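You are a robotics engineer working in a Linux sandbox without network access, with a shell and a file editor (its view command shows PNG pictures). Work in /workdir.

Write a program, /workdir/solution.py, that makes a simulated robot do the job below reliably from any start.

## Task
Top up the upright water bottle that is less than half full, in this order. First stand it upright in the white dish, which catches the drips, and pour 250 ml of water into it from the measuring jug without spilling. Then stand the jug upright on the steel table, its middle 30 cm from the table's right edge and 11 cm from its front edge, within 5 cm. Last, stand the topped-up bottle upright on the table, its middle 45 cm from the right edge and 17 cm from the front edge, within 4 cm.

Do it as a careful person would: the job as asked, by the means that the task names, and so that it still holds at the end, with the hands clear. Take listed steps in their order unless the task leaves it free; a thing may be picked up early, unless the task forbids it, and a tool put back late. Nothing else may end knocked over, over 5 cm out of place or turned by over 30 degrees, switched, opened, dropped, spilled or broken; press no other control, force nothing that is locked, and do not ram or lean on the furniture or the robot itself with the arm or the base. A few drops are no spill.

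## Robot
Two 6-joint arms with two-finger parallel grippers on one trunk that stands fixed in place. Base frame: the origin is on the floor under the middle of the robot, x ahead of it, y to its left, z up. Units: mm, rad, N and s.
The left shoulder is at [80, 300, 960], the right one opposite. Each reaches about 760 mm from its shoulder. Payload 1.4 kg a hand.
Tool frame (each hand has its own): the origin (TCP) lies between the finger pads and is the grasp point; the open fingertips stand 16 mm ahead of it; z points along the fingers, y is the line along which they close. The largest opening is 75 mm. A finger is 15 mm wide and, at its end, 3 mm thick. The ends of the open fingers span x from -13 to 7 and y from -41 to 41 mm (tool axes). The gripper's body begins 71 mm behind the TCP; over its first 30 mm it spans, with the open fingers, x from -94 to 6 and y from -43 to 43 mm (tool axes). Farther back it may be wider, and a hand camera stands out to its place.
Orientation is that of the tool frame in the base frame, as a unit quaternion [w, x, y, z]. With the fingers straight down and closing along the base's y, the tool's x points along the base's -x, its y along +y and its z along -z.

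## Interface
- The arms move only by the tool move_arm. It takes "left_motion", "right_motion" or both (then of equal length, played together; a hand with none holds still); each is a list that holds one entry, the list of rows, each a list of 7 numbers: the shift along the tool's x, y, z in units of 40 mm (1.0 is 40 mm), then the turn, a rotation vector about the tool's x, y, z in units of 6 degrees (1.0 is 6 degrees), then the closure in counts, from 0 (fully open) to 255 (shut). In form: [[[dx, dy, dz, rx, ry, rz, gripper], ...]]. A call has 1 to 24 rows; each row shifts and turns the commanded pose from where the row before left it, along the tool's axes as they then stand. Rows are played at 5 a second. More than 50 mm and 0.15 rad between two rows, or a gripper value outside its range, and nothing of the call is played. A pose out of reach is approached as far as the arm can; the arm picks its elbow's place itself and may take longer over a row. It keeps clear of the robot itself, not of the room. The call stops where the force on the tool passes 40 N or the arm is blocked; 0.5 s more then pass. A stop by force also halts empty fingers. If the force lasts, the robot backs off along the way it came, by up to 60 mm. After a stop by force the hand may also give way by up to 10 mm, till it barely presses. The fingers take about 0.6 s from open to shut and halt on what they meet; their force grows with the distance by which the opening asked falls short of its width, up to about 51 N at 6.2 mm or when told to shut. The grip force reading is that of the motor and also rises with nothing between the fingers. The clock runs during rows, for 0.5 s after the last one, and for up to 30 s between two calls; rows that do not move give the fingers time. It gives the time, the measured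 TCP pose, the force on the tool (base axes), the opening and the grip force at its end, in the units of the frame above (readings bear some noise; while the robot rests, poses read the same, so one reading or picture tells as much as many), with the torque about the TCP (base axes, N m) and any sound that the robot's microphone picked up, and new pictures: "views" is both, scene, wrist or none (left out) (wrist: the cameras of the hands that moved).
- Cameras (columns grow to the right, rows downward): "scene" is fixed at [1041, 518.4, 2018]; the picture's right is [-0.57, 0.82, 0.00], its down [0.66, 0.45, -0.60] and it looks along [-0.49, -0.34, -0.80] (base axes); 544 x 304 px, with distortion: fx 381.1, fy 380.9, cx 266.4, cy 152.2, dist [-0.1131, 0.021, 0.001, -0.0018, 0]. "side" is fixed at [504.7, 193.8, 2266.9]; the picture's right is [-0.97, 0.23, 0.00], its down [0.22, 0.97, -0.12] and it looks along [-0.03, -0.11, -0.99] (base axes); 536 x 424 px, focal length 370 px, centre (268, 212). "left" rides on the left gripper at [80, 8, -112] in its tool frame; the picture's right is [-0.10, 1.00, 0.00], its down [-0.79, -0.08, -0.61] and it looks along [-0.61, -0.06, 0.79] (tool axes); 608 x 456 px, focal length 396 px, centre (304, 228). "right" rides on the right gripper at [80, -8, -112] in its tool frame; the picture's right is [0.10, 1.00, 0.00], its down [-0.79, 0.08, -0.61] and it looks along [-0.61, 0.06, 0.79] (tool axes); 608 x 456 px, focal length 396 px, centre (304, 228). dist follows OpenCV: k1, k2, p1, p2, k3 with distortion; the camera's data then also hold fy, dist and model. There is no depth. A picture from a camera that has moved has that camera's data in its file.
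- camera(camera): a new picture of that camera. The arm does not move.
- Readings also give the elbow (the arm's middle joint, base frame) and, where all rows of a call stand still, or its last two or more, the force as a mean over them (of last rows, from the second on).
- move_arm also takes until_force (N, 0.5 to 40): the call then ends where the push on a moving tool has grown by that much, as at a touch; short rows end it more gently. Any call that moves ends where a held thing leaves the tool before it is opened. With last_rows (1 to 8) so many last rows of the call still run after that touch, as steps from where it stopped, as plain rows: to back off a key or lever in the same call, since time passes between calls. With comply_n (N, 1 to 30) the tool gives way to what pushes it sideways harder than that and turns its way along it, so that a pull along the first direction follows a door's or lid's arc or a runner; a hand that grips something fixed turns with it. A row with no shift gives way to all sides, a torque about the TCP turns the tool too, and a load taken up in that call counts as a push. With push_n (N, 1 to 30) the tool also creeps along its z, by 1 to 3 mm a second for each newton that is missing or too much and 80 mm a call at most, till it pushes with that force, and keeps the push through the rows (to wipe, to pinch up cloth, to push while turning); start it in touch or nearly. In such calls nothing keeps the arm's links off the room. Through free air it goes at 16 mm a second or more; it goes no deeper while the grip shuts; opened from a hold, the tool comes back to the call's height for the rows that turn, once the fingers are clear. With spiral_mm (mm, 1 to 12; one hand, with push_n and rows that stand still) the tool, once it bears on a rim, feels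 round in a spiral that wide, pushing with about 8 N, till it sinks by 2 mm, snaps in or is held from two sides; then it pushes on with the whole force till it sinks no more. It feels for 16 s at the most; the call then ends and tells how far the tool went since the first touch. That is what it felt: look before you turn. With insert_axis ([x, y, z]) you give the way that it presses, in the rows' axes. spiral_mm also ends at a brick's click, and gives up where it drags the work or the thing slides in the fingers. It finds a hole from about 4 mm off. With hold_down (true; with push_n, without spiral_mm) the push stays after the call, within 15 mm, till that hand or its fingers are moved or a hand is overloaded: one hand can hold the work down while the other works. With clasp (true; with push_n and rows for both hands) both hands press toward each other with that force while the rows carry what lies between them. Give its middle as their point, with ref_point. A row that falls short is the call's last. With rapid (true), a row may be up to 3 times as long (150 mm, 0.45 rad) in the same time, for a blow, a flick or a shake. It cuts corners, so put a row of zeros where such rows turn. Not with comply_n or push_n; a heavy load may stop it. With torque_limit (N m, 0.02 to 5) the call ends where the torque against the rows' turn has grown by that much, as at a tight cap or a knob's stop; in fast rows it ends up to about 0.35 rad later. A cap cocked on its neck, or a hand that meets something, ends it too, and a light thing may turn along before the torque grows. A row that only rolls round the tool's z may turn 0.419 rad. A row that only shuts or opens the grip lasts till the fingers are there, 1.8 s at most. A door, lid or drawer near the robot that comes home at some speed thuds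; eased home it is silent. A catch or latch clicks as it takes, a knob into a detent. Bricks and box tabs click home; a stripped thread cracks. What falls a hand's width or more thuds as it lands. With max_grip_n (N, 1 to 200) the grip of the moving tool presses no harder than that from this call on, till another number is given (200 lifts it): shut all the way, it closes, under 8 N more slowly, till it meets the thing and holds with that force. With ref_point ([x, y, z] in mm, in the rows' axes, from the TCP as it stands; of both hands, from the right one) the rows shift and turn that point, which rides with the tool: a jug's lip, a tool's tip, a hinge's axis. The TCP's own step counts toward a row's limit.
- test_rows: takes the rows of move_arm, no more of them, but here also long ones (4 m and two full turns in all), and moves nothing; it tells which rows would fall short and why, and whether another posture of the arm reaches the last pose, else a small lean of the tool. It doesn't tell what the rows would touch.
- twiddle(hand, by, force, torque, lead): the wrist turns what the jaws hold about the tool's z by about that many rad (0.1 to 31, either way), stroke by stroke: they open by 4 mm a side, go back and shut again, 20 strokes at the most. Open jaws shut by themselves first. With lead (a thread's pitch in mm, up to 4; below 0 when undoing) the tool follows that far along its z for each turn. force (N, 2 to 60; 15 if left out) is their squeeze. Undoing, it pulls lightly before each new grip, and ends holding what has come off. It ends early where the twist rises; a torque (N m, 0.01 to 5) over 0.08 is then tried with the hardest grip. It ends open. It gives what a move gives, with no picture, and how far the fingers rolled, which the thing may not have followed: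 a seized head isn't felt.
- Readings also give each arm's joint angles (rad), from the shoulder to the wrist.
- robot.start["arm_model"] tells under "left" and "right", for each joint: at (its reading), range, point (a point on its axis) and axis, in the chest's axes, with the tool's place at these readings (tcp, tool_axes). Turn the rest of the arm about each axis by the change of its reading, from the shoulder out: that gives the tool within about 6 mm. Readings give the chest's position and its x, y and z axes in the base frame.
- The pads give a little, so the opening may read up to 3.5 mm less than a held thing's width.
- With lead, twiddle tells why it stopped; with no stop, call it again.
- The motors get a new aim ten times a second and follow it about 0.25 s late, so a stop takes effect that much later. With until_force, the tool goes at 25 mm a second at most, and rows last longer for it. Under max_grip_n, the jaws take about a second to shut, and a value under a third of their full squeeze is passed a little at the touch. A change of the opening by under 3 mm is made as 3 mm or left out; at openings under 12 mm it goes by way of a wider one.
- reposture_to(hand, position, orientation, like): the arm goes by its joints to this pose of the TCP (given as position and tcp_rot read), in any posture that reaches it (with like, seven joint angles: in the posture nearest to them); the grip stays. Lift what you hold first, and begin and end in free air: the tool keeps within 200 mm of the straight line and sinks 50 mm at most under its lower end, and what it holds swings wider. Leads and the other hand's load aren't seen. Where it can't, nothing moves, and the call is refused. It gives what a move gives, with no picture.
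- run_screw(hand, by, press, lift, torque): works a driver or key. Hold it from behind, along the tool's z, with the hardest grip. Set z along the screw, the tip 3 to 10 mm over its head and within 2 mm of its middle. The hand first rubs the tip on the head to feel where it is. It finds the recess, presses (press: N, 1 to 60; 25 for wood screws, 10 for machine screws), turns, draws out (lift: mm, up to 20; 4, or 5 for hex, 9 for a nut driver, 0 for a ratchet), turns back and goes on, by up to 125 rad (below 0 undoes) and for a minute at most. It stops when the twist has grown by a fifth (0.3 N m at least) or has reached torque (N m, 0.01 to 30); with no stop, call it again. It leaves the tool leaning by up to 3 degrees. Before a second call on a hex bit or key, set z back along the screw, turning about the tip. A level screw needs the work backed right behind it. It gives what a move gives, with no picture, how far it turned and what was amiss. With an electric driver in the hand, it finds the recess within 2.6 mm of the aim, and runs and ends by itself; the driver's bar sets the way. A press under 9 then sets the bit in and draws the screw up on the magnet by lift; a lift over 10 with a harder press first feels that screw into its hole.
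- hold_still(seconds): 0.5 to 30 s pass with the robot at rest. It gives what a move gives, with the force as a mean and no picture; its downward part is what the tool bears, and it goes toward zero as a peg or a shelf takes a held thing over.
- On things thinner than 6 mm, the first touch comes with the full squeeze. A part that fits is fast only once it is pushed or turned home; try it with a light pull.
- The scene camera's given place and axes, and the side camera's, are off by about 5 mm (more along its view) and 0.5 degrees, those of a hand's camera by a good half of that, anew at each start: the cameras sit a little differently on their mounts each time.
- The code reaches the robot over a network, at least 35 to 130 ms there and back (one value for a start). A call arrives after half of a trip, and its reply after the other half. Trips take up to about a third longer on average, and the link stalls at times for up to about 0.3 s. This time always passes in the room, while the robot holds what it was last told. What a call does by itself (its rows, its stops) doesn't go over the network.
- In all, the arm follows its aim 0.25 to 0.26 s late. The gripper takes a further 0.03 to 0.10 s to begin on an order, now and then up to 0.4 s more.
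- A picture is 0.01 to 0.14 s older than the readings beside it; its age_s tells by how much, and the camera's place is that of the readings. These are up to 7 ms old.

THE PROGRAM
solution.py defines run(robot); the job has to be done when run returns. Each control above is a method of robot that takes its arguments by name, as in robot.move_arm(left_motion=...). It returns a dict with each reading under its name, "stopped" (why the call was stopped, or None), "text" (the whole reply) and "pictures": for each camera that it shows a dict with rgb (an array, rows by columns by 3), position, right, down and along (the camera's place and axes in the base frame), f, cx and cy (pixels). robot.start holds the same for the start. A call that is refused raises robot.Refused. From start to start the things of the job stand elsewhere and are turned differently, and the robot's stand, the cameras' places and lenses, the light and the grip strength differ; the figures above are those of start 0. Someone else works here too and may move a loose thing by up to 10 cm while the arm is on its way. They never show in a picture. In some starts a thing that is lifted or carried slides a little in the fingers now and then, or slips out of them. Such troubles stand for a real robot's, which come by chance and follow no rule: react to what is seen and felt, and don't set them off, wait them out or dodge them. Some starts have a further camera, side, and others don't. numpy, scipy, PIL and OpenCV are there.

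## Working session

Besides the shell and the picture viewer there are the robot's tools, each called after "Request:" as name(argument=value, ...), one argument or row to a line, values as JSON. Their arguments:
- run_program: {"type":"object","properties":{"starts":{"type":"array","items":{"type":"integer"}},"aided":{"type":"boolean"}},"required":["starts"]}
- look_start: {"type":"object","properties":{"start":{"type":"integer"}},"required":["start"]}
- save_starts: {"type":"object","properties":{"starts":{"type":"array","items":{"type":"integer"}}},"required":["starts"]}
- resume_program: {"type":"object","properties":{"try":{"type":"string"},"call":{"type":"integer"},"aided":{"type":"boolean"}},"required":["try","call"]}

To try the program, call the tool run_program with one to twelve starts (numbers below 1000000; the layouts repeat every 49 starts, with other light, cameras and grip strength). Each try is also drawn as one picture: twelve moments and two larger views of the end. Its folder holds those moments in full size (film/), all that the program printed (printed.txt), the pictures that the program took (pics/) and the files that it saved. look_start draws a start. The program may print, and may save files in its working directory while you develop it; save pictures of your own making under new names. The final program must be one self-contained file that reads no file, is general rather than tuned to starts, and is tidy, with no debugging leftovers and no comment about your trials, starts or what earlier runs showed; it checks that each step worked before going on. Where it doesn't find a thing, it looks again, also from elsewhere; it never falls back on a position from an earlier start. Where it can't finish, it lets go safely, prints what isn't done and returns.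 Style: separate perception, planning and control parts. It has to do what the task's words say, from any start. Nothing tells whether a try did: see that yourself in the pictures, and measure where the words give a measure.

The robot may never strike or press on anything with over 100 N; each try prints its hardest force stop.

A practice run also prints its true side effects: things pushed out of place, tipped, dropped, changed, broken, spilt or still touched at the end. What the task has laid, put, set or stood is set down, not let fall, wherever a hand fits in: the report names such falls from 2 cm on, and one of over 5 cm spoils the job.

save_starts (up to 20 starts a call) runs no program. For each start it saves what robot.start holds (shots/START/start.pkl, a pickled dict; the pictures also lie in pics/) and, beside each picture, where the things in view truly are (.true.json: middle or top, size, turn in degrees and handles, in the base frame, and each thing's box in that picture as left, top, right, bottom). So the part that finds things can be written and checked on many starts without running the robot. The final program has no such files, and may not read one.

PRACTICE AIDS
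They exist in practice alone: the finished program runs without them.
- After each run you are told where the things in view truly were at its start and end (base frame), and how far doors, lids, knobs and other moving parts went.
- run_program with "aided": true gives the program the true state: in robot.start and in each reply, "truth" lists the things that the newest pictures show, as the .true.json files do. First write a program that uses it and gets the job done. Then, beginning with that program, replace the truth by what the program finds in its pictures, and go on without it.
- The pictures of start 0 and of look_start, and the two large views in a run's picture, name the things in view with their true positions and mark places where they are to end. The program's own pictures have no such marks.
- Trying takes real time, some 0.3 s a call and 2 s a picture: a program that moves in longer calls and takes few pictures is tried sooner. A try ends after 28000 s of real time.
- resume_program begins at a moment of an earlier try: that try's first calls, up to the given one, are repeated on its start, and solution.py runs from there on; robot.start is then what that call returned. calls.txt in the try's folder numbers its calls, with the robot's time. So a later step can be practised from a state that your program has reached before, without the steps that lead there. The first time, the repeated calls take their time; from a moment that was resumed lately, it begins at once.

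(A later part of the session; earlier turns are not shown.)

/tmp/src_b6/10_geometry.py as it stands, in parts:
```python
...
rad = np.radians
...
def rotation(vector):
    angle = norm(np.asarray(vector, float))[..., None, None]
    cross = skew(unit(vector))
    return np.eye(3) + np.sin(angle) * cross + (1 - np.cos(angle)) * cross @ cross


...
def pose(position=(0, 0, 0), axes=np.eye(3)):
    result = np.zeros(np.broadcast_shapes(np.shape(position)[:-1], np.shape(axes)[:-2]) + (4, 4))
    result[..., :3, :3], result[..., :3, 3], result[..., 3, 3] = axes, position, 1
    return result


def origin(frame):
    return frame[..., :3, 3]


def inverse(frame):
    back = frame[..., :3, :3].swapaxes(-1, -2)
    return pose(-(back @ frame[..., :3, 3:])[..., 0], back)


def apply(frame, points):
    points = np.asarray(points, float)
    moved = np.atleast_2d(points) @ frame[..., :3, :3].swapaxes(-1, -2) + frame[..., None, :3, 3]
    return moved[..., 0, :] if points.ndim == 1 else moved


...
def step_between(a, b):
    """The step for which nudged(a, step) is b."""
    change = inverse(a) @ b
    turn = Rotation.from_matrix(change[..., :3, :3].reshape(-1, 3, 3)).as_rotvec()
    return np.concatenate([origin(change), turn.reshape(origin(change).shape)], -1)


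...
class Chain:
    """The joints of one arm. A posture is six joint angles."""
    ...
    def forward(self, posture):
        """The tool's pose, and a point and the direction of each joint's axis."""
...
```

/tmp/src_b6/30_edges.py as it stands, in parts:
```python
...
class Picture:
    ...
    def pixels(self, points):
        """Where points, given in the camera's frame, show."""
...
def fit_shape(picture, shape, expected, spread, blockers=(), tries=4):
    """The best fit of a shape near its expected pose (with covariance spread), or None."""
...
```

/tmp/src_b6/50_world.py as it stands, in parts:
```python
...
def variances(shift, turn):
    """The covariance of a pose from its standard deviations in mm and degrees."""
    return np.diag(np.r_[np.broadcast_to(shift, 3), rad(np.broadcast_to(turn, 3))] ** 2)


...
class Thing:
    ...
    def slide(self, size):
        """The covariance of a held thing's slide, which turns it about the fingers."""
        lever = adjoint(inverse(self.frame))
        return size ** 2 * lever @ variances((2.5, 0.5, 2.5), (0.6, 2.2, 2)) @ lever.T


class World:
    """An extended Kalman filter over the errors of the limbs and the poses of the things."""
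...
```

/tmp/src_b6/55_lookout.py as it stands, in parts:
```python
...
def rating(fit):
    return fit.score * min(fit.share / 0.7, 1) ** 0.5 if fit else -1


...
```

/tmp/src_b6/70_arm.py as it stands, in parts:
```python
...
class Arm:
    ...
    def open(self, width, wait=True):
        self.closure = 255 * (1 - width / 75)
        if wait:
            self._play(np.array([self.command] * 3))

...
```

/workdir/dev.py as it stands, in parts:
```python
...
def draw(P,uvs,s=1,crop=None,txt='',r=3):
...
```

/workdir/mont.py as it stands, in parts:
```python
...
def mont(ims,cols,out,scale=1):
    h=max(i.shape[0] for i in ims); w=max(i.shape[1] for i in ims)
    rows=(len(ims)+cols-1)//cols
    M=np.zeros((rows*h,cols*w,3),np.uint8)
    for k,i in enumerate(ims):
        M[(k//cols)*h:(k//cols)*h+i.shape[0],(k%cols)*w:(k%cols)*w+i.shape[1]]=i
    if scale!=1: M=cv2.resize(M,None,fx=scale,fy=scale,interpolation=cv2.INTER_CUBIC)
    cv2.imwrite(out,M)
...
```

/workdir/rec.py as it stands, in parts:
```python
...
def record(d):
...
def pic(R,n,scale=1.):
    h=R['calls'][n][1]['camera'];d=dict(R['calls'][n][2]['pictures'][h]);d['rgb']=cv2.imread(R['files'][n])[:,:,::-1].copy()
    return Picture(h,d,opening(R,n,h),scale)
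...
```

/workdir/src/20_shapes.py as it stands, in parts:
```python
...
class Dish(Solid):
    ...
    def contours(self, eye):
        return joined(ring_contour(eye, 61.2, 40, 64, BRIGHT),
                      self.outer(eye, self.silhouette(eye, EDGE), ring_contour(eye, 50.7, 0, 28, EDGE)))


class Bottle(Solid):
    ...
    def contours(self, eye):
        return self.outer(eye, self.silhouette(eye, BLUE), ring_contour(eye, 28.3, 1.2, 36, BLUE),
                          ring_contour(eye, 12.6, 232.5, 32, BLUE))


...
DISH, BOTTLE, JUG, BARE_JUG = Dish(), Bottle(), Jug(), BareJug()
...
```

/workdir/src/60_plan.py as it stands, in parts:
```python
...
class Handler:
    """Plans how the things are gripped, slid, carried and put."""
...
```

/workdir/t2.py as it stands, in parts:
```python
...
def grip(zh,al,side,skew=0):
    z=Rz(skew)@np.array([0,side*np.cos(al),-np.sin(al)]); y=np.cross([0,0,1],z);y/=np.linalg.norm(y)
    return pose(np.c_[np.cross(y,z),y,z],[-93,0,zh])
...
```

```bash
cd /workdir; cat > t71.py <<'E'
import glob,re
# grip anomalies while holding
for f in sorted(glob.glob('runs/0[12][0-9]_start*/log.txt')):
    if int(f[5:8])<17: continue
    prev={}
    for ln in open(f):
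        m=re.match(r' *(\d+) +([\d.]+) +\d+s +([lr]) (\S+) (\S+) .* w([\d.]+) g([\d.]+) .* W([\d.]+) ',ln)
        if not m: continue
        n,t,h,rows,where,w,g,W=m.groups();w,g,W=float(w),float(g),float(W)
        if h in prev:
            pw,pg,pW=prev[h]
            if pW>0 and W>0 and (abs(w-pw)>0.8 or 'left the tool' in ln):
                print(f[5:-8],n,t,h,where,f'w {pw}->{w} g {pg}->{g} W{W}','LEFT' if 'left the tool' in ln else '')
        prev[h]=(w,g,W)
E
python3 t71.py
```

```text
017_start21 372 353.9 r move<lift<take_jug<g w 9.9->0.0 g 58.0->43.1 W6.6 LEFT
017_start21 444 459.1 r move<lead<carry<_approach w 10.6->9.6 g 52.9->57.7 W6.6 
017_start21 477 485.7 r move<lead<_aim<_stream w 9.6->8.6 g 58.0->58.4 W6.6 
017_start21 541 547.3 r move<lead<carry<hover w 8.3->0.0 g 58.6->45.0 W4.3 LEFT
017_start28 48 74.3 r move<lead<turn_jug<g w 7.0->6.0 g 49.4->49.3 W3.0 
017_start35 344 329.9 r move<lift<take_jug<g w 9.9->15.5 g 52.8->2.3 W6.5 
017_start35 345 331.1 r lift<take_jug<g<run w 15.5->9.7 g 2.3->53.4 W7.1 
017_start35 446 421.5 r lift<take_jug<g<run w 7.1->0.0 g 53.3->40.8 W2.0 LEFT
017_start35 495 498.2 r lift<take_jug<g<run w 7.3->0.0 g 52.8->37.4 W2.1 LEFT
017_start5 491 496.1 r move<lift<take_jug<g w 9.7->14.8 g 56.7->0.1 W6.7 
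017_start5 492 497.7 r move<lead<put<free w 14.8->0.0 g 0.1->38.9 W6.7 LEFT
018_start35 23 47.2 l move<lift<take_bottle<run w 25.0->0.0 g 20.9->40.6 W2.2 LEFT
018_start35 40 75.9 l move<lead<carry<hover w 24.5->23.6 g 26.0->23.0 W2.3 
018_start50 23 47.2 l move<lift<take_bottle<run w 23.8->4.3 g 22.2->0.0 W2.2 LEFT
019_start28 63 100.3 r move<lead<turn_jug<g w 7.0->6.0 g 50.1->49.9 W1.5 
019_start6 65 100.2 r move<lead<turn_jug<g w 8.1->6.7 g 59.3->59.2 W1.5 
020_start11 23 42.2 l move<lead<lift<take_bottle w 24.2->12.5 g 23.0->0.0 W2.3 LEFT
020_start11 24 43.6 l free<attempt<<genexpr><free_hands w 12.5->0.0 g 0.0->44.8 W2.3 
020_start9 24 42.6 l move<lead<lift<take_bottle w 24.9->0.0 g 23.6->46.1 W2.3 LEFT
020_start9 230 239.4 r move<lead<lift<take_bottle w 25.1->20.9 g 25.3->0.0 W4.7 
020_start9 231 240.4 r move<lead<lift<take_bottle w 20.9->10.4 g 0.0->0.1 W4.7 LEFT
020_start9 232 241.0 r free<attempt<<genexpr><free_hands w 10.4->0.0 g 0.1->24.5 W4.7 
021_start53 24 53.2 l move<lead<lift<take_bottle w 23.8->0.0 g 24.5->0.0 W2.3 LEFT
021_start53 209 229.8 r move<lead<lift<take_bottle w 24.5->12.4 g 24.9->0.1 W4.8 LEFT
021_start53 210 231.0 r free<attempt<<genexpr><free_hands w 12.4->0.0 g 0.1->45.7 W4.8 
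021_start56 47 77.9 l move<lead<lift<take_bottle w 23.6->0.0 g 23.9->45.6 W2.3 LEFT
021_start56 63 105.8 l move<lead<lift<take_bottle w 23.8->0.0 g 24.1->45.4 W2.3 LEFT
021_start57 45 85.5 r move<lead<turn_jug<g w 7.8->6.3 g 54.6->54.2 W1.5 
022_start113 23 47.2 l move<lead<lift<take_bottle w 24.7->8.3 g 22.2->0.0 W2.3 LEFT
022_start113 24 48.8 l free<attempt<<genexpr><free_hands w 8.3->0.0 g 0.0->13.7 W2.3 
022_start113 63 108.9 r move<lead<turn_jug<g w 8.8->4.2 g 56.5->56.7 W1.5 
022_start113 225 236.7 r move<lead<lift<take_bottle w 24.1->12.2 g 22.5->0.1 W4.7 LEFT
022_start113 226 237.9 r free<attempt<<genexpr><free_hands w 12.2->0.0 g 0.1->43.6 W4.7 
022_start116 221 221.1 r move<lead<lift<take_bottle w 25.1->13.0 g 22.8->0.1 W4.8 LEFT
022_start116 222 222.2 r free<attempt<<genexpr><free_hands w 13.0->0.0 g 0.1->32.3 W4.8 
022_start118 23 47.5 l move<lead<lift<take_bottle w 24.9->0.0 g 23.2->23.6 W2.3 LEFT
022_start124 45 80.4 r move<lead<turn_jug<g w 10.0->6.4 g 58.1->57.9 W1.5 
024_start214 48 87.5 r move<lead<turn_jug<g w 7.1->6.1 g 54.1->53.6 W1.5 
024_start214 80 126.8 r move<lead<carry<_approach w 9.9->21.4 g 54.3->4.6 W7.3 
024_start214 81 127.7 r move<lead<carry<_approach w 21.4->8.8 g 4.6->54.2 W7.3 
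024_start214 116 162.9 r move<lead<carry<free w 8.8->0.0 g 53.8->19.9 W7.3 
024_start214 117 163.8 r move<lead<carry<free w 0.0->0.0 g 19.9->41.1 W7.3 LEFT
024_start214 290 318.7 r move<lead<lift<take_bottle w 25.2->17.0 g 22.5->0.0 W4.9 LEFT
024_start214 291 320.0 r free<attempt<<genexpr><free_hands w 17.0->0.0 g 0.0->35.8 W4.9 
```

View /workdir/v/a.png

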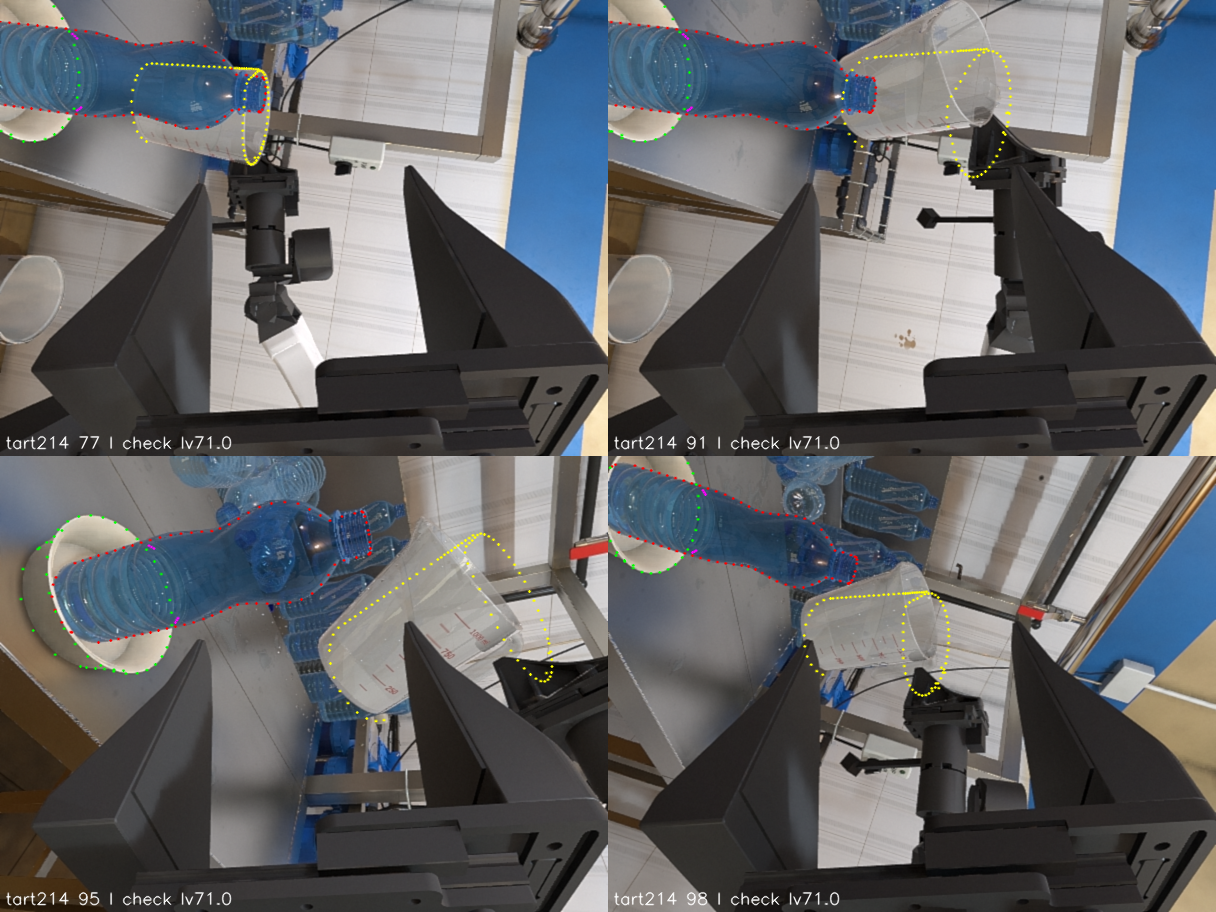

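```bash
cd /workdir; cat src/30_edges.py; cat dev.py | head -60; cat rec.py
```

```text
# ======================================================================================
# Perception: pictures, and the fit of a shape's contours to their edges
# ======================================================================================

# The own gripper in the left hand's picture, wide open and shut (the right one is mirrored).
FINGERS_OPEN = np.array([
    [(197, 188), (158, 238), (36, 350), (25, 378), (100, 456), (207, 456), (208, 205)],
    [(403, 170), (447, 218), (557, 303), (603, 380), (560, 456), (432, 456), (397, 200)]])
FINGERS_SHUT = np.array([
    [(299, 178), (275, 228), (197, 335), (186, 362), (170, 456), (315, 456), (305, 195)],
    [(305, 178), (335, 226), (418, 318), (440, 372), (520, 456), (315, 456), (300, 195)]])
RACK = np.array([(110, 424), (305, 418), (305, 366), (590, 348), (560, 456), (110, 456)])
RACK_SHUT = np.array([(90, 412), (175, 378), (450, 356), (525, 395), (525, 456), (90, 456)])


class Picture:
    """One camera picture with its lens, the pixels not hidden by the hand, and its edges."""

    def __init__(self, name, data, opening=75.0, scale=1.0):
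        self.name = name
        self.frame = pose(data["position"], nearest_rotation(np.c_[data["right"], data["down"], data["along"]]))
        self.focal = np.array([data["f"], data.get("fy", data["f"])]) * scale
        self.centre = np.array([data["cx"], data["cy"]]) * scale - 0.5
        self.distortion = data.get("dist")
        self.rgb = cv2.resize(np.asarray(data["rgb"], np.uint8), None, fx=scale, fy=scale, interpolation=cv2.INTER_AREA)
        self.log = np.log(cv2.GaussianBlur(self.rgb.astype(np.float32), (0, 0), 0.8) + 20)
        self.clear = self._clear_pixels(opening)
        self._maps = {}

    def _clear_pixels(self, opening):
        hidden = np.zeros((456, 608), np.uint8)
        share = np.clip(opening / 75, 0, 1)
        for part in [*(FINGERS_OPEN * share + FINGERS_SHUT * (1 - share)), RACK * share + RACK_SHUT * (1 - share)]:
            cv2.fillPoly(hidden, [np.int32(part)], 1)
        hidden = cv2.flip(hidden, 1) if self.name == "right" else hidden
        hidden = cv2.dilate(hidden, cv2.getStructuringElement(cv2.MORPH_ELLIPSE, (27, 27)))
        hidden = cv2.resize(hidden, self.rgb.shape[1::-1], interpolation=cv2.INTER_NEAREST)
        hidden[:3], hidden[-3:], hidden[:, :3], hidden[:, -3:] = 1, 1, 1, 1
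        return hidden == 0

    def pixels(self, points):
        """Where points, given in the camera's frame, show."""
        xy = points[..., :2] / np.maximum(points[..., 2:], 1.0)
        if self.distortion is not None:
            k1, k2, p1, p2, k3 = self.distortion
            x, y = xy[..., 0], xy[..., 1]
            r2 = np.minimum(x * x + y * y, 1.5)
            scale = 1 + r2 * (k1 + r2 * (k2 + r2 * k3))
            xy = np.stack([x * scale + 2 * p1 * x * y + p2 * (r2 + 2 * x * x),
                           y * scale + 2 * p2 * x * y + p1 * (r2 + 2 * y * y)], -1)
        return xy * self.focal + self.centre

    def lookup(self, image, pixels):
        """The nearest pixel's value; the border's for what lies outside."""
        rows, columns = self.clear.shape
        return image[..., np.clip(np.rint(pixels[..., 1]), 0, rows - 1).astype(int),
                     np.clip(np.rint(pixels[..., 0]), 0, columns - 1).astype(int)]

    def sees(self, points, blockers=()):
        """Which points show. blockers are (solid, pose in the camera's frame) pairs."""
        seen = (points[..., 2] > 30) & self.lookup(self.clear, self.pixels(points))
        for solid, frame in blockers:
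            back = inverse(frame)
            seen &= ~solid.covers(origin(back), apply(back, points.reshape(-1, 3)), margin=3).reshape(seen.shape)
        return seen

    def depth_in_view(self, points):
        """How many pixels the points show inside the clear part of the picture (below 0 outside)."""
        if "depth" not in self._maps:
            inner, outer = (cv2.distanceTransform(np.uint8(mask), cv2.DIST_L2, 3) for mask in (self.clear, ~self.clear))
            self._maps["depth"] = inner - outer
        pixels = self.pixels(points)
        beyond = norm(pixels - np.clip(pixels, 0, self.clear.shape[::-1]))
        return np.maximum(self.lookup(self._maps["depth"], pixels) - beyond, -1000) - 1000 * (points[..., 2] < 30)

    def sample(self, pixels):
        """Log colours at sub-pixel places (an array of rows by columns by 2)."""
        pixels = np.ascontiguousarray(np.clip(pixels, -9999, 9999), np.float32)
        return cv2.remap(self.log, pixels, None, cv2.INTER_LINEAR, borderMode=cv2.BORDER_REPLICATE)

    def strength(self, kinds, pixels, normals, offsets):
        """Evidence (0 to 1) for each contour point at each offset along its outward normal."""
        along = normals[:, ::-1] * (1, -1)
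        line = pixels[:, None] + offsets[:, None] * normals[:, None]

        def band(across):
            places = line + across * normals[:, None]
            return [self.sample(places + side * along[:, None]) for side in (-2, 0, 2)]

        def mean(across):
            return sum(band(across)) / 3

        before, middle, after = band(0)
        middle = (before + middle + after) / 3
        return edge_evidence(kinds[:, None], mean(-1) - mean(1), (after - before) / 2,
                             middle - mean(-2.5), middle - mean(2.5))

    def coarse_map(self, kind, sector):
        """Evidence near each pixel for a contour whose normal lies in one of 16 sectors."""
        sector %= 16 if kind in (BRIGHT, BLUE) else 8
        if (kind, sector) not in self._maps:
            normal = heading(sector * np.pi / 8)[:2]
            along = normal[::-1] * (1, -1)

            def moved(image, by):
                return cv2.warpAffine(image, np.c_[np.eye(2), -by], image.shape[1::-1],
                                      borderMode=cv2.BORDER_REPLICATE)

            before, after = moved(self.log, -2 * along), moved(self.log, 2 * along)
            mean = (before + self.log + after) / 3
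            sides = [mean - moved(mean, side * normal) for side in (-2.5, 2.5)] if kind >= RIDGE else [0, 0]
            evidence = edge_evidence(kind, moved(mean, -normal) - moved(mean, normal),
                                     (after - before) / 2, *sides)
            evidence = cv2.GaussianBlur(cv2.dilate(evidence, np.ones((3, 3))), (0, 0), 1.2)
            evidence -= 0.7 * cv2.blur(evidence, (21, 21))
            self._maps[kind, sector] = np.where(self.clear, evidence, 0.04).astype(np.float16)
        return self._maps[kind, sector]


def edge_evidence(kinds, fall, drift, over_inside, over_outside):
    """Rates colour changes across (fall) and along (drift) a contour, by the contour's kind."""
    def size(change):
        return np.sqrt(np.einsum("...c,...c->...", change, change) / 3)

    def light(change):
        return (change[..., 0] + change[..., 1] + change[..., 2]) / 3

    rules = {
        EDGE: lambda: size(fall) / 0.05,
        BRIGHT: lambda: light(fall) / 0.10,
        BLUE: lambda: np.maximum(fall[..., 2] - fall[..., 0], 0) / 0.14 + size(fall) / 0.16,
        RIDGE: lambda: np.minimum(light(over_inside), light(over_outside)) / 0.035,
        GLINT: lambda: (np.abs(light(over_inside + over_outside)) - np.abs(light(over_inside - over_outside))
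                        + 2 * size(drift)) / 0.2,
    }
    value = sum((kinds == kind) * rules[kind]() for kind in np.unique(kinds).tolist())
    value = np.maximum(value - size(drift) / 0.12, 0).astype(np.float32)
    return value / (1 + value)


class Outline:
    """The visible contour points of a shape in a picture, and how they move with its pose."""

    def __init__(self, picture, shape, frame, blockers=()):
        """frame is the shape's pose in the camera's frame."""
        points, normals, kinds = shape.contours(origin(inverse(frame)))
        seen = apply(frame, points)
        keep = picture.sees(seen, blockers)
        self.share = keep.mean() if len(keep) else 0.0
        points, self.kinds, seen = points[keep], kinds[keep], seen[keep]
        self.pixels = picture.pixels(seen)
        self.normals = unit((normals[keep] @ frame[:3, :3].T)[:, :2])
        axes = np.broadcast_to(np.eye(3), (len(seen), 3, 3))
        motion = np.concatenate([axes, np.cross(axes, points[:, None])], 1) @ frame[:3, :3].T
        steps = np.array([0.1, 0.1, 0.1, 1e-3, 1e-3, 1e-3])[:, None]
        self.flow = (picture.pixels(seen[:, None] + motion * steps) - self.pixels[:, None]) / steps

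    def coarse_scores(self, picture, steps):
        """How well the contours meet edges after each of these small steps of the pose."""
        pixels = self.pixels + np.einsum("hk,nkc->hnc", steps, self.flow)
        sectors = np.rint(np.arctan2(self.normals[:, 1], self.normals[:, 0]) * 8 / np.pi).astype(int) % 16
        total = np.zeros(len(steps))
        for kind, sector in set(zip(self.kinds.tolist(), sectors.tolist())):
            group = (self.kinds == kind) & (sectors == sector)
            total += picture.lookup(picture.coarse_map(kind, sector), pixels[:, group]).sum(1, dtype=float)
        return total / max(len(self.pixels), 1)

    def matches(self, picture, reach):
        """For each point: the offset (pixels) to the best edge within reach, and its evidence."""
        offsets = np.arange(-reach - 0.5, reach + 0.6, 0.5)
        evidence = picture.strength(self.kinds, self.pixels, self.normals, offsets)
        inner = evidence[:, 1:-1]
        peaks = inner * (inner >= evidence[:, :-2]) * (inner >= evidence[:, 2:])
        best = 1 + np.argmax(peaks * np.exp(-0.5 * (offsets[1:-1] / reach) ** 2), 1)
        low, top, high = (evidence[np.arange(len(best)), best + k] for k in (-1, 0, 1))
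        fine = np.clip(0.25 * (high - low) / np.maximum(2 * top - low - high, 1e-6), -0.25, 0.25)
        return offsets[best] + fine, peaks[np.arange(len(best)), best - 1]


Fit = namedtuple("Fit", "frame information pull score share surprise")
Fit.__doc__ = """A shape's fitted pose in the camera's frame. information and pull are the normal
equations of the edges alone, for a step from that pose; share tells how much of the contours is
in view, and surprise how many standard deviations the pose lies off the expected one."""


def refine_fit(picture, shape, expected, spread, step, blockers=(), reaches=(4, 3, 2, 1.5, 1.5)):
    """Draws a shape's contours onto the nearest edges, beginning a step off the expected pose."""
    prior = np.linalg.inv(spread)
    for reach in reaches:
        outline = Outline(picture, shape, nudged(expected, step), blockers)
        if len(outline.pixels) < 12:
            return None
        offsets, evidence = outline.matches(picture, reach)
        rows = np.einsum("nkc,nc->nk", outline.flow, outline.normals)
        change = np.zeros(6)
        for _ in range(4):
            closeness = 1 / (1 + ((offsets - rows @ change) / (0.5 * reach)) ** 2) ** 2
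            weights = evidence ** 2 * closeness * min(1.0, 100 / len(rows)) / 0.8 ** 2
            information = rows.T @ (rows * weights[:, None])
            pull = rows.T @ (weights * (offsets + rows @ step))
            change = np.linalg.solve(information + prior, pull) - step
        step = step + change
    beside = picture.strength(outline.kinds, outline.pixels, outline.normals, shape.BESIDE)
    score = np.mean(evidence * np.sqrt(closeness)) - 0.7 * np.mean(beside)
    return Fit(nudged(expected, step), information, pull - information @ step, score, outline.share,
               np.sqrt(step @ prior @ step))


def fit_shape(picture, shape, expected, spread, blockers=(), tries=4):
    """The best fit of a shape near its expected pose (with covariance spread), or None."""
    outline = Outline(picture, shape, expected, blockers)
    if len(outline.pixels) < 12:
        return None
    root = np.linalg.cholesky(spread)
    gain = np.einsum("nkc,kj->jnc", outline.flow, root).reshape(6, -1) / np.sqrt(len(outline.pixels))
    axes, sizes, _ = np.linalg.svd(gain, full_matrices=False)
    root = root @ axes

    def rate(draws):
        return outline.coarse_scores(picture, draws @ root.T) - 0.004 * (draws ** 2).sum(-1)

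    draws = np.r_[np.zeros((1, 6)), RANDOM.normal(size=(int(np.clip(np.prod(1 + sizes[:3]) * 3, 100, 5000)), 6))]
    draws[:, :3] *= 1.3
    scores, seeds = rate(draws), []
    for _ in range(tries):
        best = draws[np.argmax(scores)]
        scores[norm((draws - best) * sizes) < 6] = -9
        for width in (3.0, 2.0, 1.5, 1.0):
            near = best + np.r_[np.zeros((1, 6)), RANDOM.normal(size=(80, 6)) * np.minimum(width / (sizes + 1e-9), 0.7)]
            best = near[np.argmax(rate(near))]
        if all(norm((best - seed) * sizes) > 1.5 for seed in seeds):
            seeds.append(best)
        if scores.max() == -9:
            break
    fits = [refine_fit(picture, shape, expected, spread, root @ seed, blockers) for seed in seeds]
    return max(filter(None, fits), key=lambda fit: fit.score - 0.004 * fit.surprise ** 2, default=None)


def scan(picture, shape, plane, low, high, blockers, count):
    """The likeliest poses (in the camera's frame) of a shape that stands on a part of a plane."""
    tile, found = 60, []
    offsets = lattice(np.arange(-30, 30, 4), np.arange(-30, 30, 4), (-8, 0, 8))
    for middle in lattice(*(np.arange(low[k] + tile / 2, high[k] + tile / 2, tile) for k in (0, 1))):
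        if picture.sees(apply(plane, middle + shape.skin)).mean() < 0.4:
            continue
        outline = Outline(picture, shape, plane @ pose(middle), blockers)
        scores = outline.coarse_scores(picture, np.c_[offsets, 0 * offsets]) * np.sqrt(outline.share)
        found.append((scores.max(), middle + offsets[np.argmax(scores)]))
    spots = []
    for _, spot in sorted(found, key=lambda entry: -entry[0]):
        if all(apart(spot, other) > 20 for other in spots):
            spots.append(spot)
    return [plane @ pose(spot) for spot in spots[:count]]


def tinted_share(picture, shape, frame, blockers):
    """How much of a shape's middle shows in the right colour."""
    points = apply(frame, shape.axis)
    colours = picture.sample(picture.pixels(points)[None])[0]
    blueness = colours[:, 2] - colours[:, 0]
    wrong = (blueness < shape.BLUENESS[0]) | (blueness > shape.BLUENESS[1])
    return 1 - np.mean(wrong & picture.sees(points, blockers))


YAWS = rad(np.arange(0, 360, 3))


def yaw_votes(picture, frame, blockers):
    """For the jug turned by each of YAWS about the frame's z: the evidence that its handle shows as a
    pale band, and that its rim bulges to the spout."""
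    frames = frame @ standing((0, 0, 0), YAWS)
    eyes = origin(inverse(frames))[:, None]
    points, _, reach = JUG.bar_sides(eyes)
    middles = picture.pixels(apply(frames, points))
    halves = picture.pixels(apply(frames, points + reach)) - middles
    inside = sum(picture.sample(middles + side * (halves - unit(halves))) for side in (-1, 0, 1)) / 3
    outside = np.maximum(*(picture.sample(middles + side * (halves + 2.5 * unit(halves))) for side in (-1, 1)))
    seen = picture.sees(apply(frames, points), [*blockers, (JUG, frame)])
    votes = (np.clip((inside - outside)[..., 0] / 0.1, -1, 1) * seen).mean(1)
    for shape, weight in ((JUG, 0.7), (BARE_JUG, -0.7)):
        points, directions = shape.front_rim
        normals = unit((np.cross(points - eyes, directions) @ frames[:, :3, :3].swapaxes(1, 2))[..., :2]).reshape(-1, 2)
        points = apply(frames, points).reshape(-1, 3)
        ridges = picture.strength(np.full(len(points), RIDGE), picture.pixels(points), normals, np.arange(-1.0, 2))
        votes += weight * (ridges.max(1) * picture.sees(points, blockers)).reshape(len(YAWS), -1).mean(1)
    return votes


import json,glob,pickle,os,sys,time
from mont import mont
for _f in sorted(glob.glob('/workdir/src/*.py')): exec(compile(open(_f).read(),_f,'exec'))
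np.set_printoptions(precision=2,suppress=True,linewidth=170)
def load(p,name=None,opening=75):
    p=p.replace('.png','');d=json.load(open(p+'.json')); d['rgb']=cv2.imread(p+'.png')[:,:,::-1].copy()
    P=Picture(name or d.get('h') or p.split('_')[-1],d,opening);P.d=d;return P
COL=[(0,0,255),(0,255,0),(0,255,255),(255,0,255),(255,255,0)]
def draw(P,uvs,s=1,crop=None,txt='',r=3):
    im=P.rgb[:,:,::-1].copy(); o=np.zeros(2)
    if crop is not None: im=im[crop[1]:crop[1]+crop[3],crop[0]:crop[0]+crop[2]]; o=np.array(crop[:2])
    im=cv2.resize(im,None,fx=s,fy=s,interpolation=cv2.INTER_CUBIC)
    for k,uv in enumerate(uvs):
        for u in uv:
            if np.all(np.abs(u)<5000): cv2.circle(im,tuple(int(x) for x in np.round(((u-o+.5)*s-.5)*4)),r,COL[k%5],-1,cv2.LINE_AA,2)
    cv2.putText(im,txt,(5,im.shape[0]-8),0,.55,(255,255,255),1,cv2.LINE_AA)
    return im
def truths(s):
    T={}
    for f in glob.glob(f'/workdir/shots/{s%49}/pics/*.true.json'):
        for th in json.load(open(f))['things']: T[th['name']]=th
    j=T['measuring jug'];y=rad(j['yaw']+180);c=np.array(j['centre'])+14.7*heading(y)
    if 'filling table apron' in T: a=np.array(T['filling table apron']['top'][:2])
    else: a=np.array(T['pump switch']['centre'][:2])+[-49,639]
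    return dict(jug=standing((c[0],c[1],890),y),bottle=standing((*T['part-filled water bottle']["centre"][:2],890)),dish=standing((*T["dish"]["top"][:2],890)),table=standing((a[0]-110,a[1]-650,890)))
def adj(T):
    R=T[:3,:3];p=T[:3,3];S=np.array([[0,-p[2],p[1]],[p[2],0,-p[0]],[-p[1],p[0],0]]);return np.block([[R,S@R],[np.zeros((3,3)),R]])
def plot(x,ys,lo,hi,txt='',marks=(),size=(400,190),cols=((0,0,255),(0,160,0),(255,0,0),(0,0,0),(200,0,200))):
    im=np.full((size[1],size[0],3),255,np.uint8);X=lambda v:(np.asarray(v)-x[0])/(x[-1]-x[0])*(size[0]-1);Y=lambda v:(hi-np.clip(v,lo,hi))/(hi-lo)*(size[1]-1)
    cv2.line(im,(0,int(Y(0))),(size[0],int(Y(0))),(180,180,180))
    for m in marks: cv2.line(im,(int(X(m)),0),(int(X(m)),size[1]),(0,200,220))
    for y,c in zip(ys,cols): cv2.polylines(im,[np.int32(np.c_[X(x),Y(y)])],False,c,1,cv2.LINE_AA)
    cv2.rectangle(im,(0,0),(size[0]-1,size[1]-1),(0,0,0));cv2.putText(im,txt,(5,15),0,.45,(0,0,0),1,cv2.LINE_AA);return im
from dev import *
def record(d):
    f=open(f'{d}/rec.pkl','rb');R=dict(start=pickle.load(f),calls={},est={},dir=d)
    while True:
        try:e=pickle.load(f)
        except EOFError:break
        if e[0]=='call':R['calls'][e[1]]=e[2:]
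        if e[0]=='est':R['est'][e[1]]=dict(e[3],hand=e[2],where=e[3]['where'].replace('_track<_close_in','_approach').replace('_track<_look','_look'))
    fs=[f for f in sorted(glob.glob(f'{d}/pics/*.png'),key=lambda f:int(os.path.basename(f).split('_')[0])) if not os.path.basename(f).startswith('000')]
    R['files']=dict(zip([n for n,c in R['calls'].items() if c[0]=='camera'],fs))
    return R
def opening(R,n,h):
    for k in range(n,0,-1):
        r=R['calls'][k][2]
        if h+'_gripper_width' in r:return r[h+'_gripper_width']
    return 75
def pic(R,n,scale=1.):
    h=R['calls'][n][1]['camera'];d=dict(R['calls'][n][2]['pictures'][h]);d['rgb']=cv2.imread(R['files'][n])[:,:,::-1].copy()
    return Picture(h,d,opening(R,n,h),scale)
def truth(R,n):
    return {t['name']:t for t in R['calls'][n][2].get('truth') or []}
def overlay(R,n,s=1,crop=None,marks=True,r=3):
    P=pic(R,n);E=R['est'][n];C=inverse(E['cam']);uvs=[]
    for name,sh in (('bottle',BOTTLE),('dish',DISH),('jug',BARE_JUG if E['bare'] else JUG)):
        if name in E['poses'] and marks:
            F=C@E['poses'][name];p=apply(F,sh.contours(origin(inverse(F)))[0]);uvs.append(P.pixels(p[p[:,2]>30])[::2])
        else:uvs.append([])
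    if 'bottle' in E['poses'] and E['level'] and marks:uvs.append(P.pixels(Gauge()._edges(C@E['poses']['bottle'])[int(E['level']-12)][[0,1,2,26,27,28]]))
    return draw(P,uvs,s,crop,f"{R['dir'][-7:]} {n} {E['hand'][0]} {E['where'].split('<')[1] if '<' in E['where'] else ''} lv{E['level']}",r)
if __name__=='__main__':
    a=sys.argv[1:];d=glob.glob(f'runs/{a[0]}')[0];R=record(d);ns=[]
    for x in a[2:]:
        if '-' in x:
            lo,hi,*st=map(int,x.split('-'));ns+=[n for n in R['est'] if lo<=n<=hi][::st[0] if st else 1]
        elif x.isdigit():ns.append(int(x))
    cols=int(a[1]);mont([overlay(R,n,marks='raw' not in a) for n in ns],cols,'v/a.png',min(1,1824/608/cols))
```

```bash
cd /workdir; export OMP_NUM_THREADS=1 OPENBLAS_NUM_THREADS=1; cat > t72.py <<'E'
from rec import *
R=record('runs/024_start214');W=World(R['start']);H=Handler(W);grip=H.handle_grip.frame
ims=[]
for n in (91,95,98,108):
    P=pic(R,n);E=R['est'][n];C=inverse(E['cam']);F=C@E['poses']['jug']
    th=W.jug;th.frame=inverse(grip);spread=th.slide(3)+variances(3,1)
    bl=[(BOTTLE,C@E['poses']['bottle'])]
    out=[];t=time.time()
    for a in (-30,-15,0,15,30):
        for dx in (0,20):
            slip=pose((dx,0,0),rotation((0,rad(a),0)))
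            fit=fit_shape(P,JUG,F@grip@slip@inverse(grip),spread,bl,tries=3)
            if fit:
                s=step_between(np.eye(4),inverse(grip)@inverse(F)@fit.frame@grip)
                out.append((rating(fit),a,dx,s[:3],np.degrees(s[3:]),fit))
    out.sort(key=lambda o:-o[0]);print(n,time.time()-t)
    for o in out[:5]:print('  ',round(o[0],2),*o[1:5])
    f=out[0][-1].frame;p=apply(f,JUG.contours(origin(inverse(f)))[0]);ims.append(draw(P,[P.pixels(p)[::2]]))
mont(ims,2,'v/a.png',1)
E
timeout 300 python3 t72.py
```

```text
91 1.5180389881134033
   0.1 15 20 [21.48  0.35 -6.51] [-0.97 19.53 -1.63]
   0.1 30 20 [21.6   0.48 -6.81] [-0.82 19.62 -1.52]
   0.09 15 0 [15.83  2.88 -6.27] [-0.67 19.4  -5.59]
   0.07 0 20 [ 9.77 -1.06 15.47] [1.53 3.46 2.17]
   0.07 0 0 [ 6.24  1.46 15.31] [1.56 3.42 0.48]
95 1.5456397533416748
   0.21 15 0 [ 9.51  1.87 30.57] [ 2.5  14.58 -2.2 ]
   0.11 -15 20 [37.4   0.35 -1.46] [ -1.85 -14.31   1.18]
   0.11 30 20 [24.88  2.49  6.83] [ 2.44 28.03  8.22]
   0.11 -15 0 [-1.8   5.74 20.4 ] [  4.71  -1.74 -10.65]
   0.1 15 20 [21.72  1.18  9.15] [ 1.41 22.48  0.71]
98 1.1800556182861328
   0.14 30 20 [22.94  1.27 13.65] [-2.58 28.62 -0.34]
   0.13 15 20 [22.27  1.49 13.48] [-2.48 28.32 -0.46]
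   0.11 30 0 [ 6.75  1.6  16.43] [-1.83 26.65  0.05]
   0.1 15 0 [5.08 4.68 9.94] [ 0.22 17.45 -1.78]
   0.08 -15 0 [-5.36  2.82 -1.84] [-1.57 -8.78 12.14]
108 2.4158849716186523
   0.18 15 20 [17.72  6.4  10.05] [ 2.44 17.74 -0.08]
   0.18 30 20 [18.05  6.48  9.83] [ 2.33 17.94  0.04]
   0.17 15 0 [16.38  6.65  9.84] [ 2.53 17.39 -0.52]
   0.13 0 20 [18.23  8.14  0.72] [ 2.8  -0.31 -5.73]
   0.1 -30 20 [16.7   3.97  4.62] [  4.99 -25.83 -11.85]
```

```bash
cd /workdir; export OMP_NUM_THREADS=1 OPENBLAS_NUM_THREADS=1; sed -i 's/for a in (-30,-15,0,15,30):/for a,dz in [(a,dz) for a in (0,15,30) for dz in (0,20,40)]:/; s/slip=pose((dx,0,0)/slip=pose((dx,0,dz)/' t72.py; timeout 300 python3 t72.py
```

```text
91 2.896331310272217
   0.36 30 20 [18.75 -4.17 40.2 ] [-0.36 17.05 -0.68]
   0.36 0 20 [18.71 -4.19 39.92] [-0.18 17.   -0.68]
   0.36 15 20 [18.43 -4.29 37.64] [ 1.14 16.97 -0.56]
   0.36 15 20 [18.67 -4.13 40.04] [-0.27 17.03 -0.69]
   0.36 30 0 [18.52 -4.13 39.73] [-0.09 17.01 -0.73]
95 3.2580318450927734
   0.28 15 20 [17.07 -1.88 46.18] [-2.85 17.55 -1.38]
   0.28 15 0 [16.87 -1.77 46.11] [-2.87 17.52 -1.46]
   0.28 30 0 [16.95 -1.81 46.11] [-2.85 17.56 -1.42]
   0.25 0 20 [16.89 -3.62 47.54] [-2.5  15.73 -2.35]
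   0.25 15 0 [16.41 -2.13 41.94] [-0.65 17.33 -1.25]
98 2.7765660285949707
   0.27 30 20 [19.46 -3.49 44.08] [-2.09 17.54 -0.75]
   0.26 15 20 [18.96 -3.31 43.2 ] [-1.68 17.39 -0.8 ]
   0.26 0 20 [18.69 -3.23 42.84] [-1.55 17.27 -0.82]
   0.23 0 0 [15.83 -1.44 41.03] [-1.35 16.71 -1.4 ]
   0.23 15 0 [15.66 -1.11 41.53] [-1.65 16.79 -1.55]
108 2.842302083969116
   0.22 30 20 [19.25 -1.88 43.3 ] [-2.02 18.06 -0.75]
   0.2 0 20 [18.09 -1.61 43.49] [-2.19 17.43 -1.06]
   0.2 30 20 [18.63 -2.17 37.62] [ 0.98 18.1  -0.42]
   0.19 15 20 [17.22 -1.46 36.97] [ 0.99 17.76 -0.89]
   0.18 30 20 [18.12  7.77  8.32] [ 1.43 18.04 -0.02]
```

```bash
cd /workdir; export OMP_NUM_THREADS=1 OPENBLAS_NUM_THREADS=1; ls runs/024_start214/film; timeout 100 python3 rec.py 024_start214 2 55 108 123 125 raw && echo ok
```

```text
00_0s.png
01_24s.png
02_56s.png
03_74s.png
04_100s.png
05_119s.png
06_148s.png
07_179s.png
08_221s.png
09_260s.png
10_325s.png
11_369s.png
ok
```

View /workdir/v/a.png

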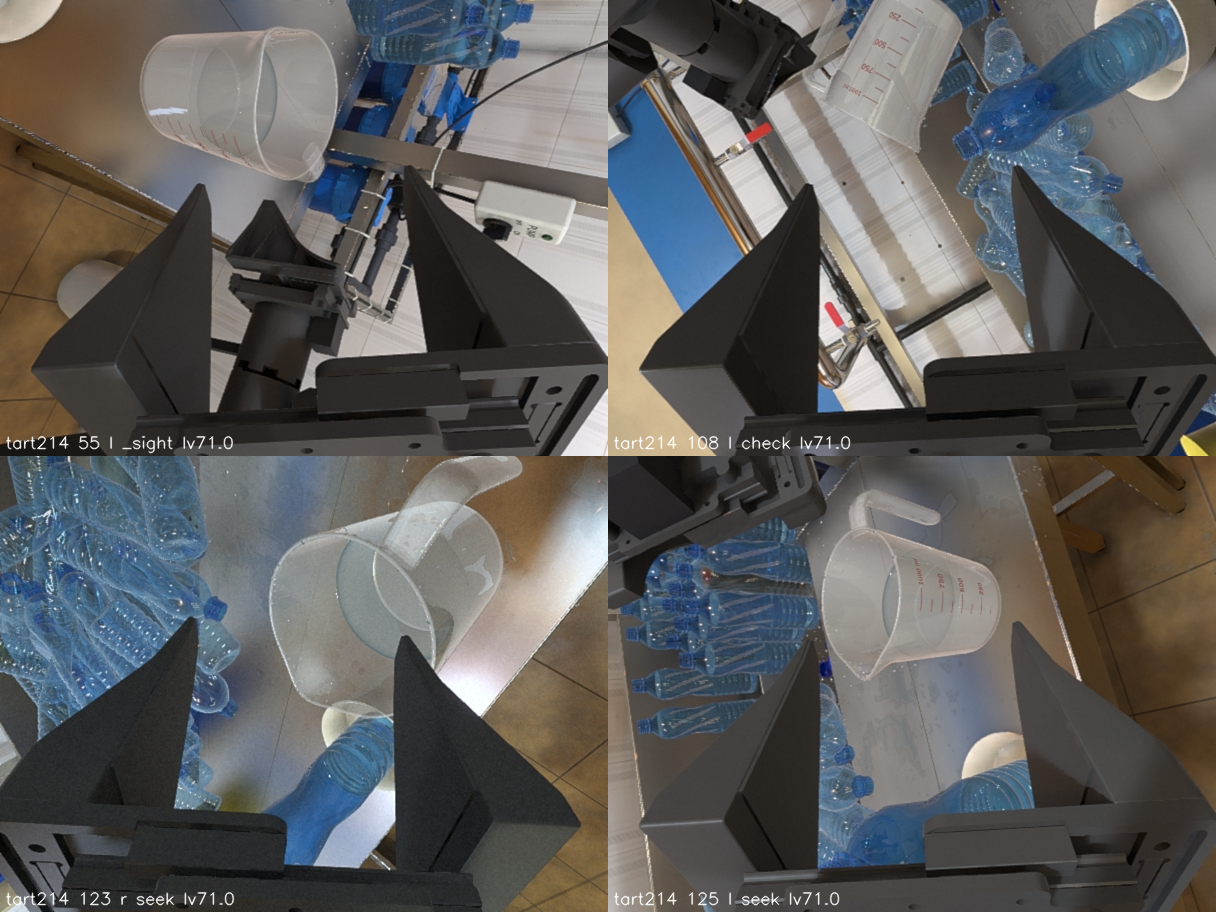

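```bash
cd /workdir; export OMP_NUM_THREADS=1 OPENBLAS_NUM_THREADS=1; cat > t73.py <<'E'
from rec import *
# jug pose in the (read) right tool, along each hold
for d in sorted(glob.glob('runs/02[0-4]_start*')):
    R=record(d);W=World(R['start']);H=Handler(W);L=W.limbs['right'];rows=[];q=None;w=None;gmin=99
    for n in sorted(R['calls']):
        r=R['calls'][n][2]
        if 'right_joint angles' in r:
            q=np.array(r['right_joint angles'])[Chain.JOINTS];w=r['right_gripper_width'];g=r['right_finger_force']
        if n in R['est'] and 'jug' in R['est'][n]['poses'] and 6<w<17 and origin(R['est'][n]['poses']['jug'])[2]>905:
            s=step_between(np.eye(4),inverse(L.chain.forward(q)[0])@R['est'][n]['poses']['jug']@H.handle_grip.frame)
            rows.append((n,s[0],s[2],np.degrees(s[4]),np.degrees(s[5]),w))
    a=np.array(rows)
    if len(a):print(d[5:],'first',a[0,1:].round(0),'range',np.ptp(a[:,1:],axis=0).round(1),'maxstep',np.abs(np.diff(a[:,1:],axis=0)).max(0).round(1))
E
timeout 500 python3 t73.py
```

```text
020_start11 first [12. 10.  1.  2. 10.] range [3.7 7.3 1.3 1.1 0. ] maxstep [2.  1.6 0.5 1.  0. ]
020_start19 first [-6.  1. -1.  1. 10.] range [ 7.8 10.   7.5  1.7  0.2] maxstep [5.1 4.7 4.8 1.1 0.2]
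020_start24 first [23. 19.  3. -1. 10.] range [7.4 7.9 1.4 2.5 0.2] maxstep [3.  3.5 0.6 1.2 0.2]
020_start25 first [10. 10.  2.  4. 10.] range [8.1 8.  2.2 3.5 0.3] maxstep [6.3 2.2 1.4 2.3 0.3]
020_start36 first [34. 33.  2. -2. 10.] range [5.7 6.6 2.6 4.3 0.6] maxstep [3.6 4.5 1.2 1.3 0.3]
020_start38 first [12. 12.  4.  0. 10.] range [2.5 4.9 1.5 2.1 0. ] maxstep [1.8 2.6 1.1 1.8 0. ]
020_start55 first [ 6.  2. -0. -1. 10.] range [ 5.9 11.6  2.7  0.7  0. ] maxstep [3.5 5.  1.4 0.3 0. ]
020_start9 first [12. 12.  5. -4. 10.] range [15.7 12.8  6.7  3.   0.4] maxstep [3.9 6.8 4.1 2.  0.2]
021_start49 first [13.  6.  2. -3. 10.] range [4.6 2.8 1.7 2.7 0.1] maxstep [1.7 1.4 0.9 1.8 0.1]
021_start51 first [-1.  1. -1. -1. 10.] range [ 2.3 12.1  1.4  1.2  0.3] maxstep [2.  8.4 0.8 1.  0.3]
021_start52 first [-7.  4. -3. -4. 10.] range [3.7 9.8 0.9 1.4 0.3] maxstep [2.1 4.7 0.9 0.6 0.3]
021_start53 first [-4. 10. -2. -2. 10.] range [5.2 6.  0.6 1.3 0.1] maxstep [2.7 3.  0.3 0.6 0.1]
021_start56 first [ 6. 13.  1.  1. 10.] range [3.3 6.3 1.7 0.7 0.2] maxstep [3.2 3.4 1.2 0.2 0.2]
021_start57 first [-5. 14. -2. -1. 10.] range [6.4 4.8 1.  1.1 0. ] maxstep [4.2 1.6 0.4 0.6 0. ]
021_start59 first [28. 26.  3.  5. 10.] range [11.9  5.6  2.   4.8  0.3] maxstep [4.9 3.4 1.7 3.2 0.3]
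021_start61 first [ 9. 10.  1.  1. 10.] range [6.6 5.3 1.7 2.8 0. ] maxstep [2.2 3.  1.  2.  0. ]
022_start111 first [14. 24.  2. -2. 10.] range [10.9 11.4  3.2  2.2  0.1] maxstep [8.  6.9 2.5 1.2 0.1]
022_start113 first [19. 23.  3. -2. 10.] range [5.6 4.2 1.1 2.  0.2] maxstep [4.5 2.7 0.8 1.  0.2]
022_start114 first [ 2. 12.  0.  2. 10.] range [4.2 3.8 1.1 1.  0.2] maxstep [1.8 2.2 0.4 0.6 0.2]
022_start115 first [ 7.  2.  1. -1. 10.] range [5.5 4.9 0.8 1.2 0. ] maxstep [4.3 2.6 0.5 0.9 0. ]
022_start116 first [-10.   7.  -2.   1.  10.] range [8.6 6.5 0.7 1.2 0.2] maxstep [4.8 3.9 0.3 0.5 0.2]
022_start118 first [13.  8.  1.  5. 10.] range [16.6 12.6  5.4  7.1  0. ] maxstep [15.3  8.8  3.8  5.6  0. ]
022_start120 first [ 2. 11.  0. -1. 10.] range [3.2 7.4 0.9 0.8 0.3] maxstep [3.  3.  0.4 0.3 0.3]
022_start124 first [-3.  0. -1.  0. 10.] range [3.1 7.1 0.8 1.1 0.2] maxstep [1.9 3.3 0.3 0.7 0.2]
023_start174 first [-6. -4. -2. -1. 10.] range [6.6 5.7 1.4 1.2 0.3] maxstep [4.3 1.6 1.2 0.9 0.3]
023_start176 first [22.  7.  3. -6. 10.] range [11.9  6.6  1.8  3.9  0.2] maxstep [6.7 4.9 0.8 2.3 0.2]
023_start177 first [ 2. 11. -1.  4. 10.] range [5.6 4.7 0.8 0.9 0.3] maxstep [4.3 2.7 0.3 0.4 0.3]
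023_start178 first [ 2.  4. -0. -0. 10.] range [11.8  9.6  8.1  1.   0.2] maxstep [7.4 3.  4.6 0.7 0.2]
023_start180 first [-1.  9. -0.  1. 10.] range [3.5 8.4 3.4 0.7 0.2] maxstep [2.6 3.9 2.8 0.2 0.1]
023_start181 first [16. 15.  1.  1. 10.] range [23.3  7.1  3.8  3.8  0. ] maxstep [15.5  5.6  2.7  3.   0. ]
023_start184 first [ 7.  2. -0. -3. 10.] range [17.6 16.1  4.5  2.9  0.2] maxstep [10.8 13.3  2.   1.8  0.2]
024_start201 first [13.  7.  2. -1. 10.] range [7.9 5.9 1.9 3.3 0. ] maxstep [6.3 1.9 0.9 2.3 0. ]
024_start210 first [ 2.  4. -1. -2. 10.] range [5.2 6.6 0.8 0.7 0.2] maxstep [1.9 4.2 0.4 0.6 0.2]
024_start214 first [-3.  8. -1.  1. 10.] range [4.6 9.9 2.1 1.1 1.1] maxstep [2.2 3.3 1.  0.7 1.1]
024_start219 first [-17.  10.  -4.   2.  10.] range [6.6 6.4 1.6 2.  0. ] maxstep [3.  3.8 0.9 1.4 0. ]
024_start224 first [11.  8.  1. -5. 10.] range [10.2  2.4  1.6  3.1  0.2] maxstep [4.6 1.1 1.1 2.4 0.2]
024_start225 first [21. 10.  3. -6. 10.] range [11.8  7.5  1.8  3.7  0. ] maxstep [3.6 3.9 0.8 3.  0. ]
024_start228 first [ 7. 14.  1. -2. 10.] range [3.  4.4 0.9 0.9 0. ] maxstep [1.  1.5 0.3 0.3 0. ]
024_start231 first [20.  6.  3. -1. 10.] range [9.2 4.7 1.6 2.2 0. ] maxstep [1.9 1.2 0.6 1.8 0. ]
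```

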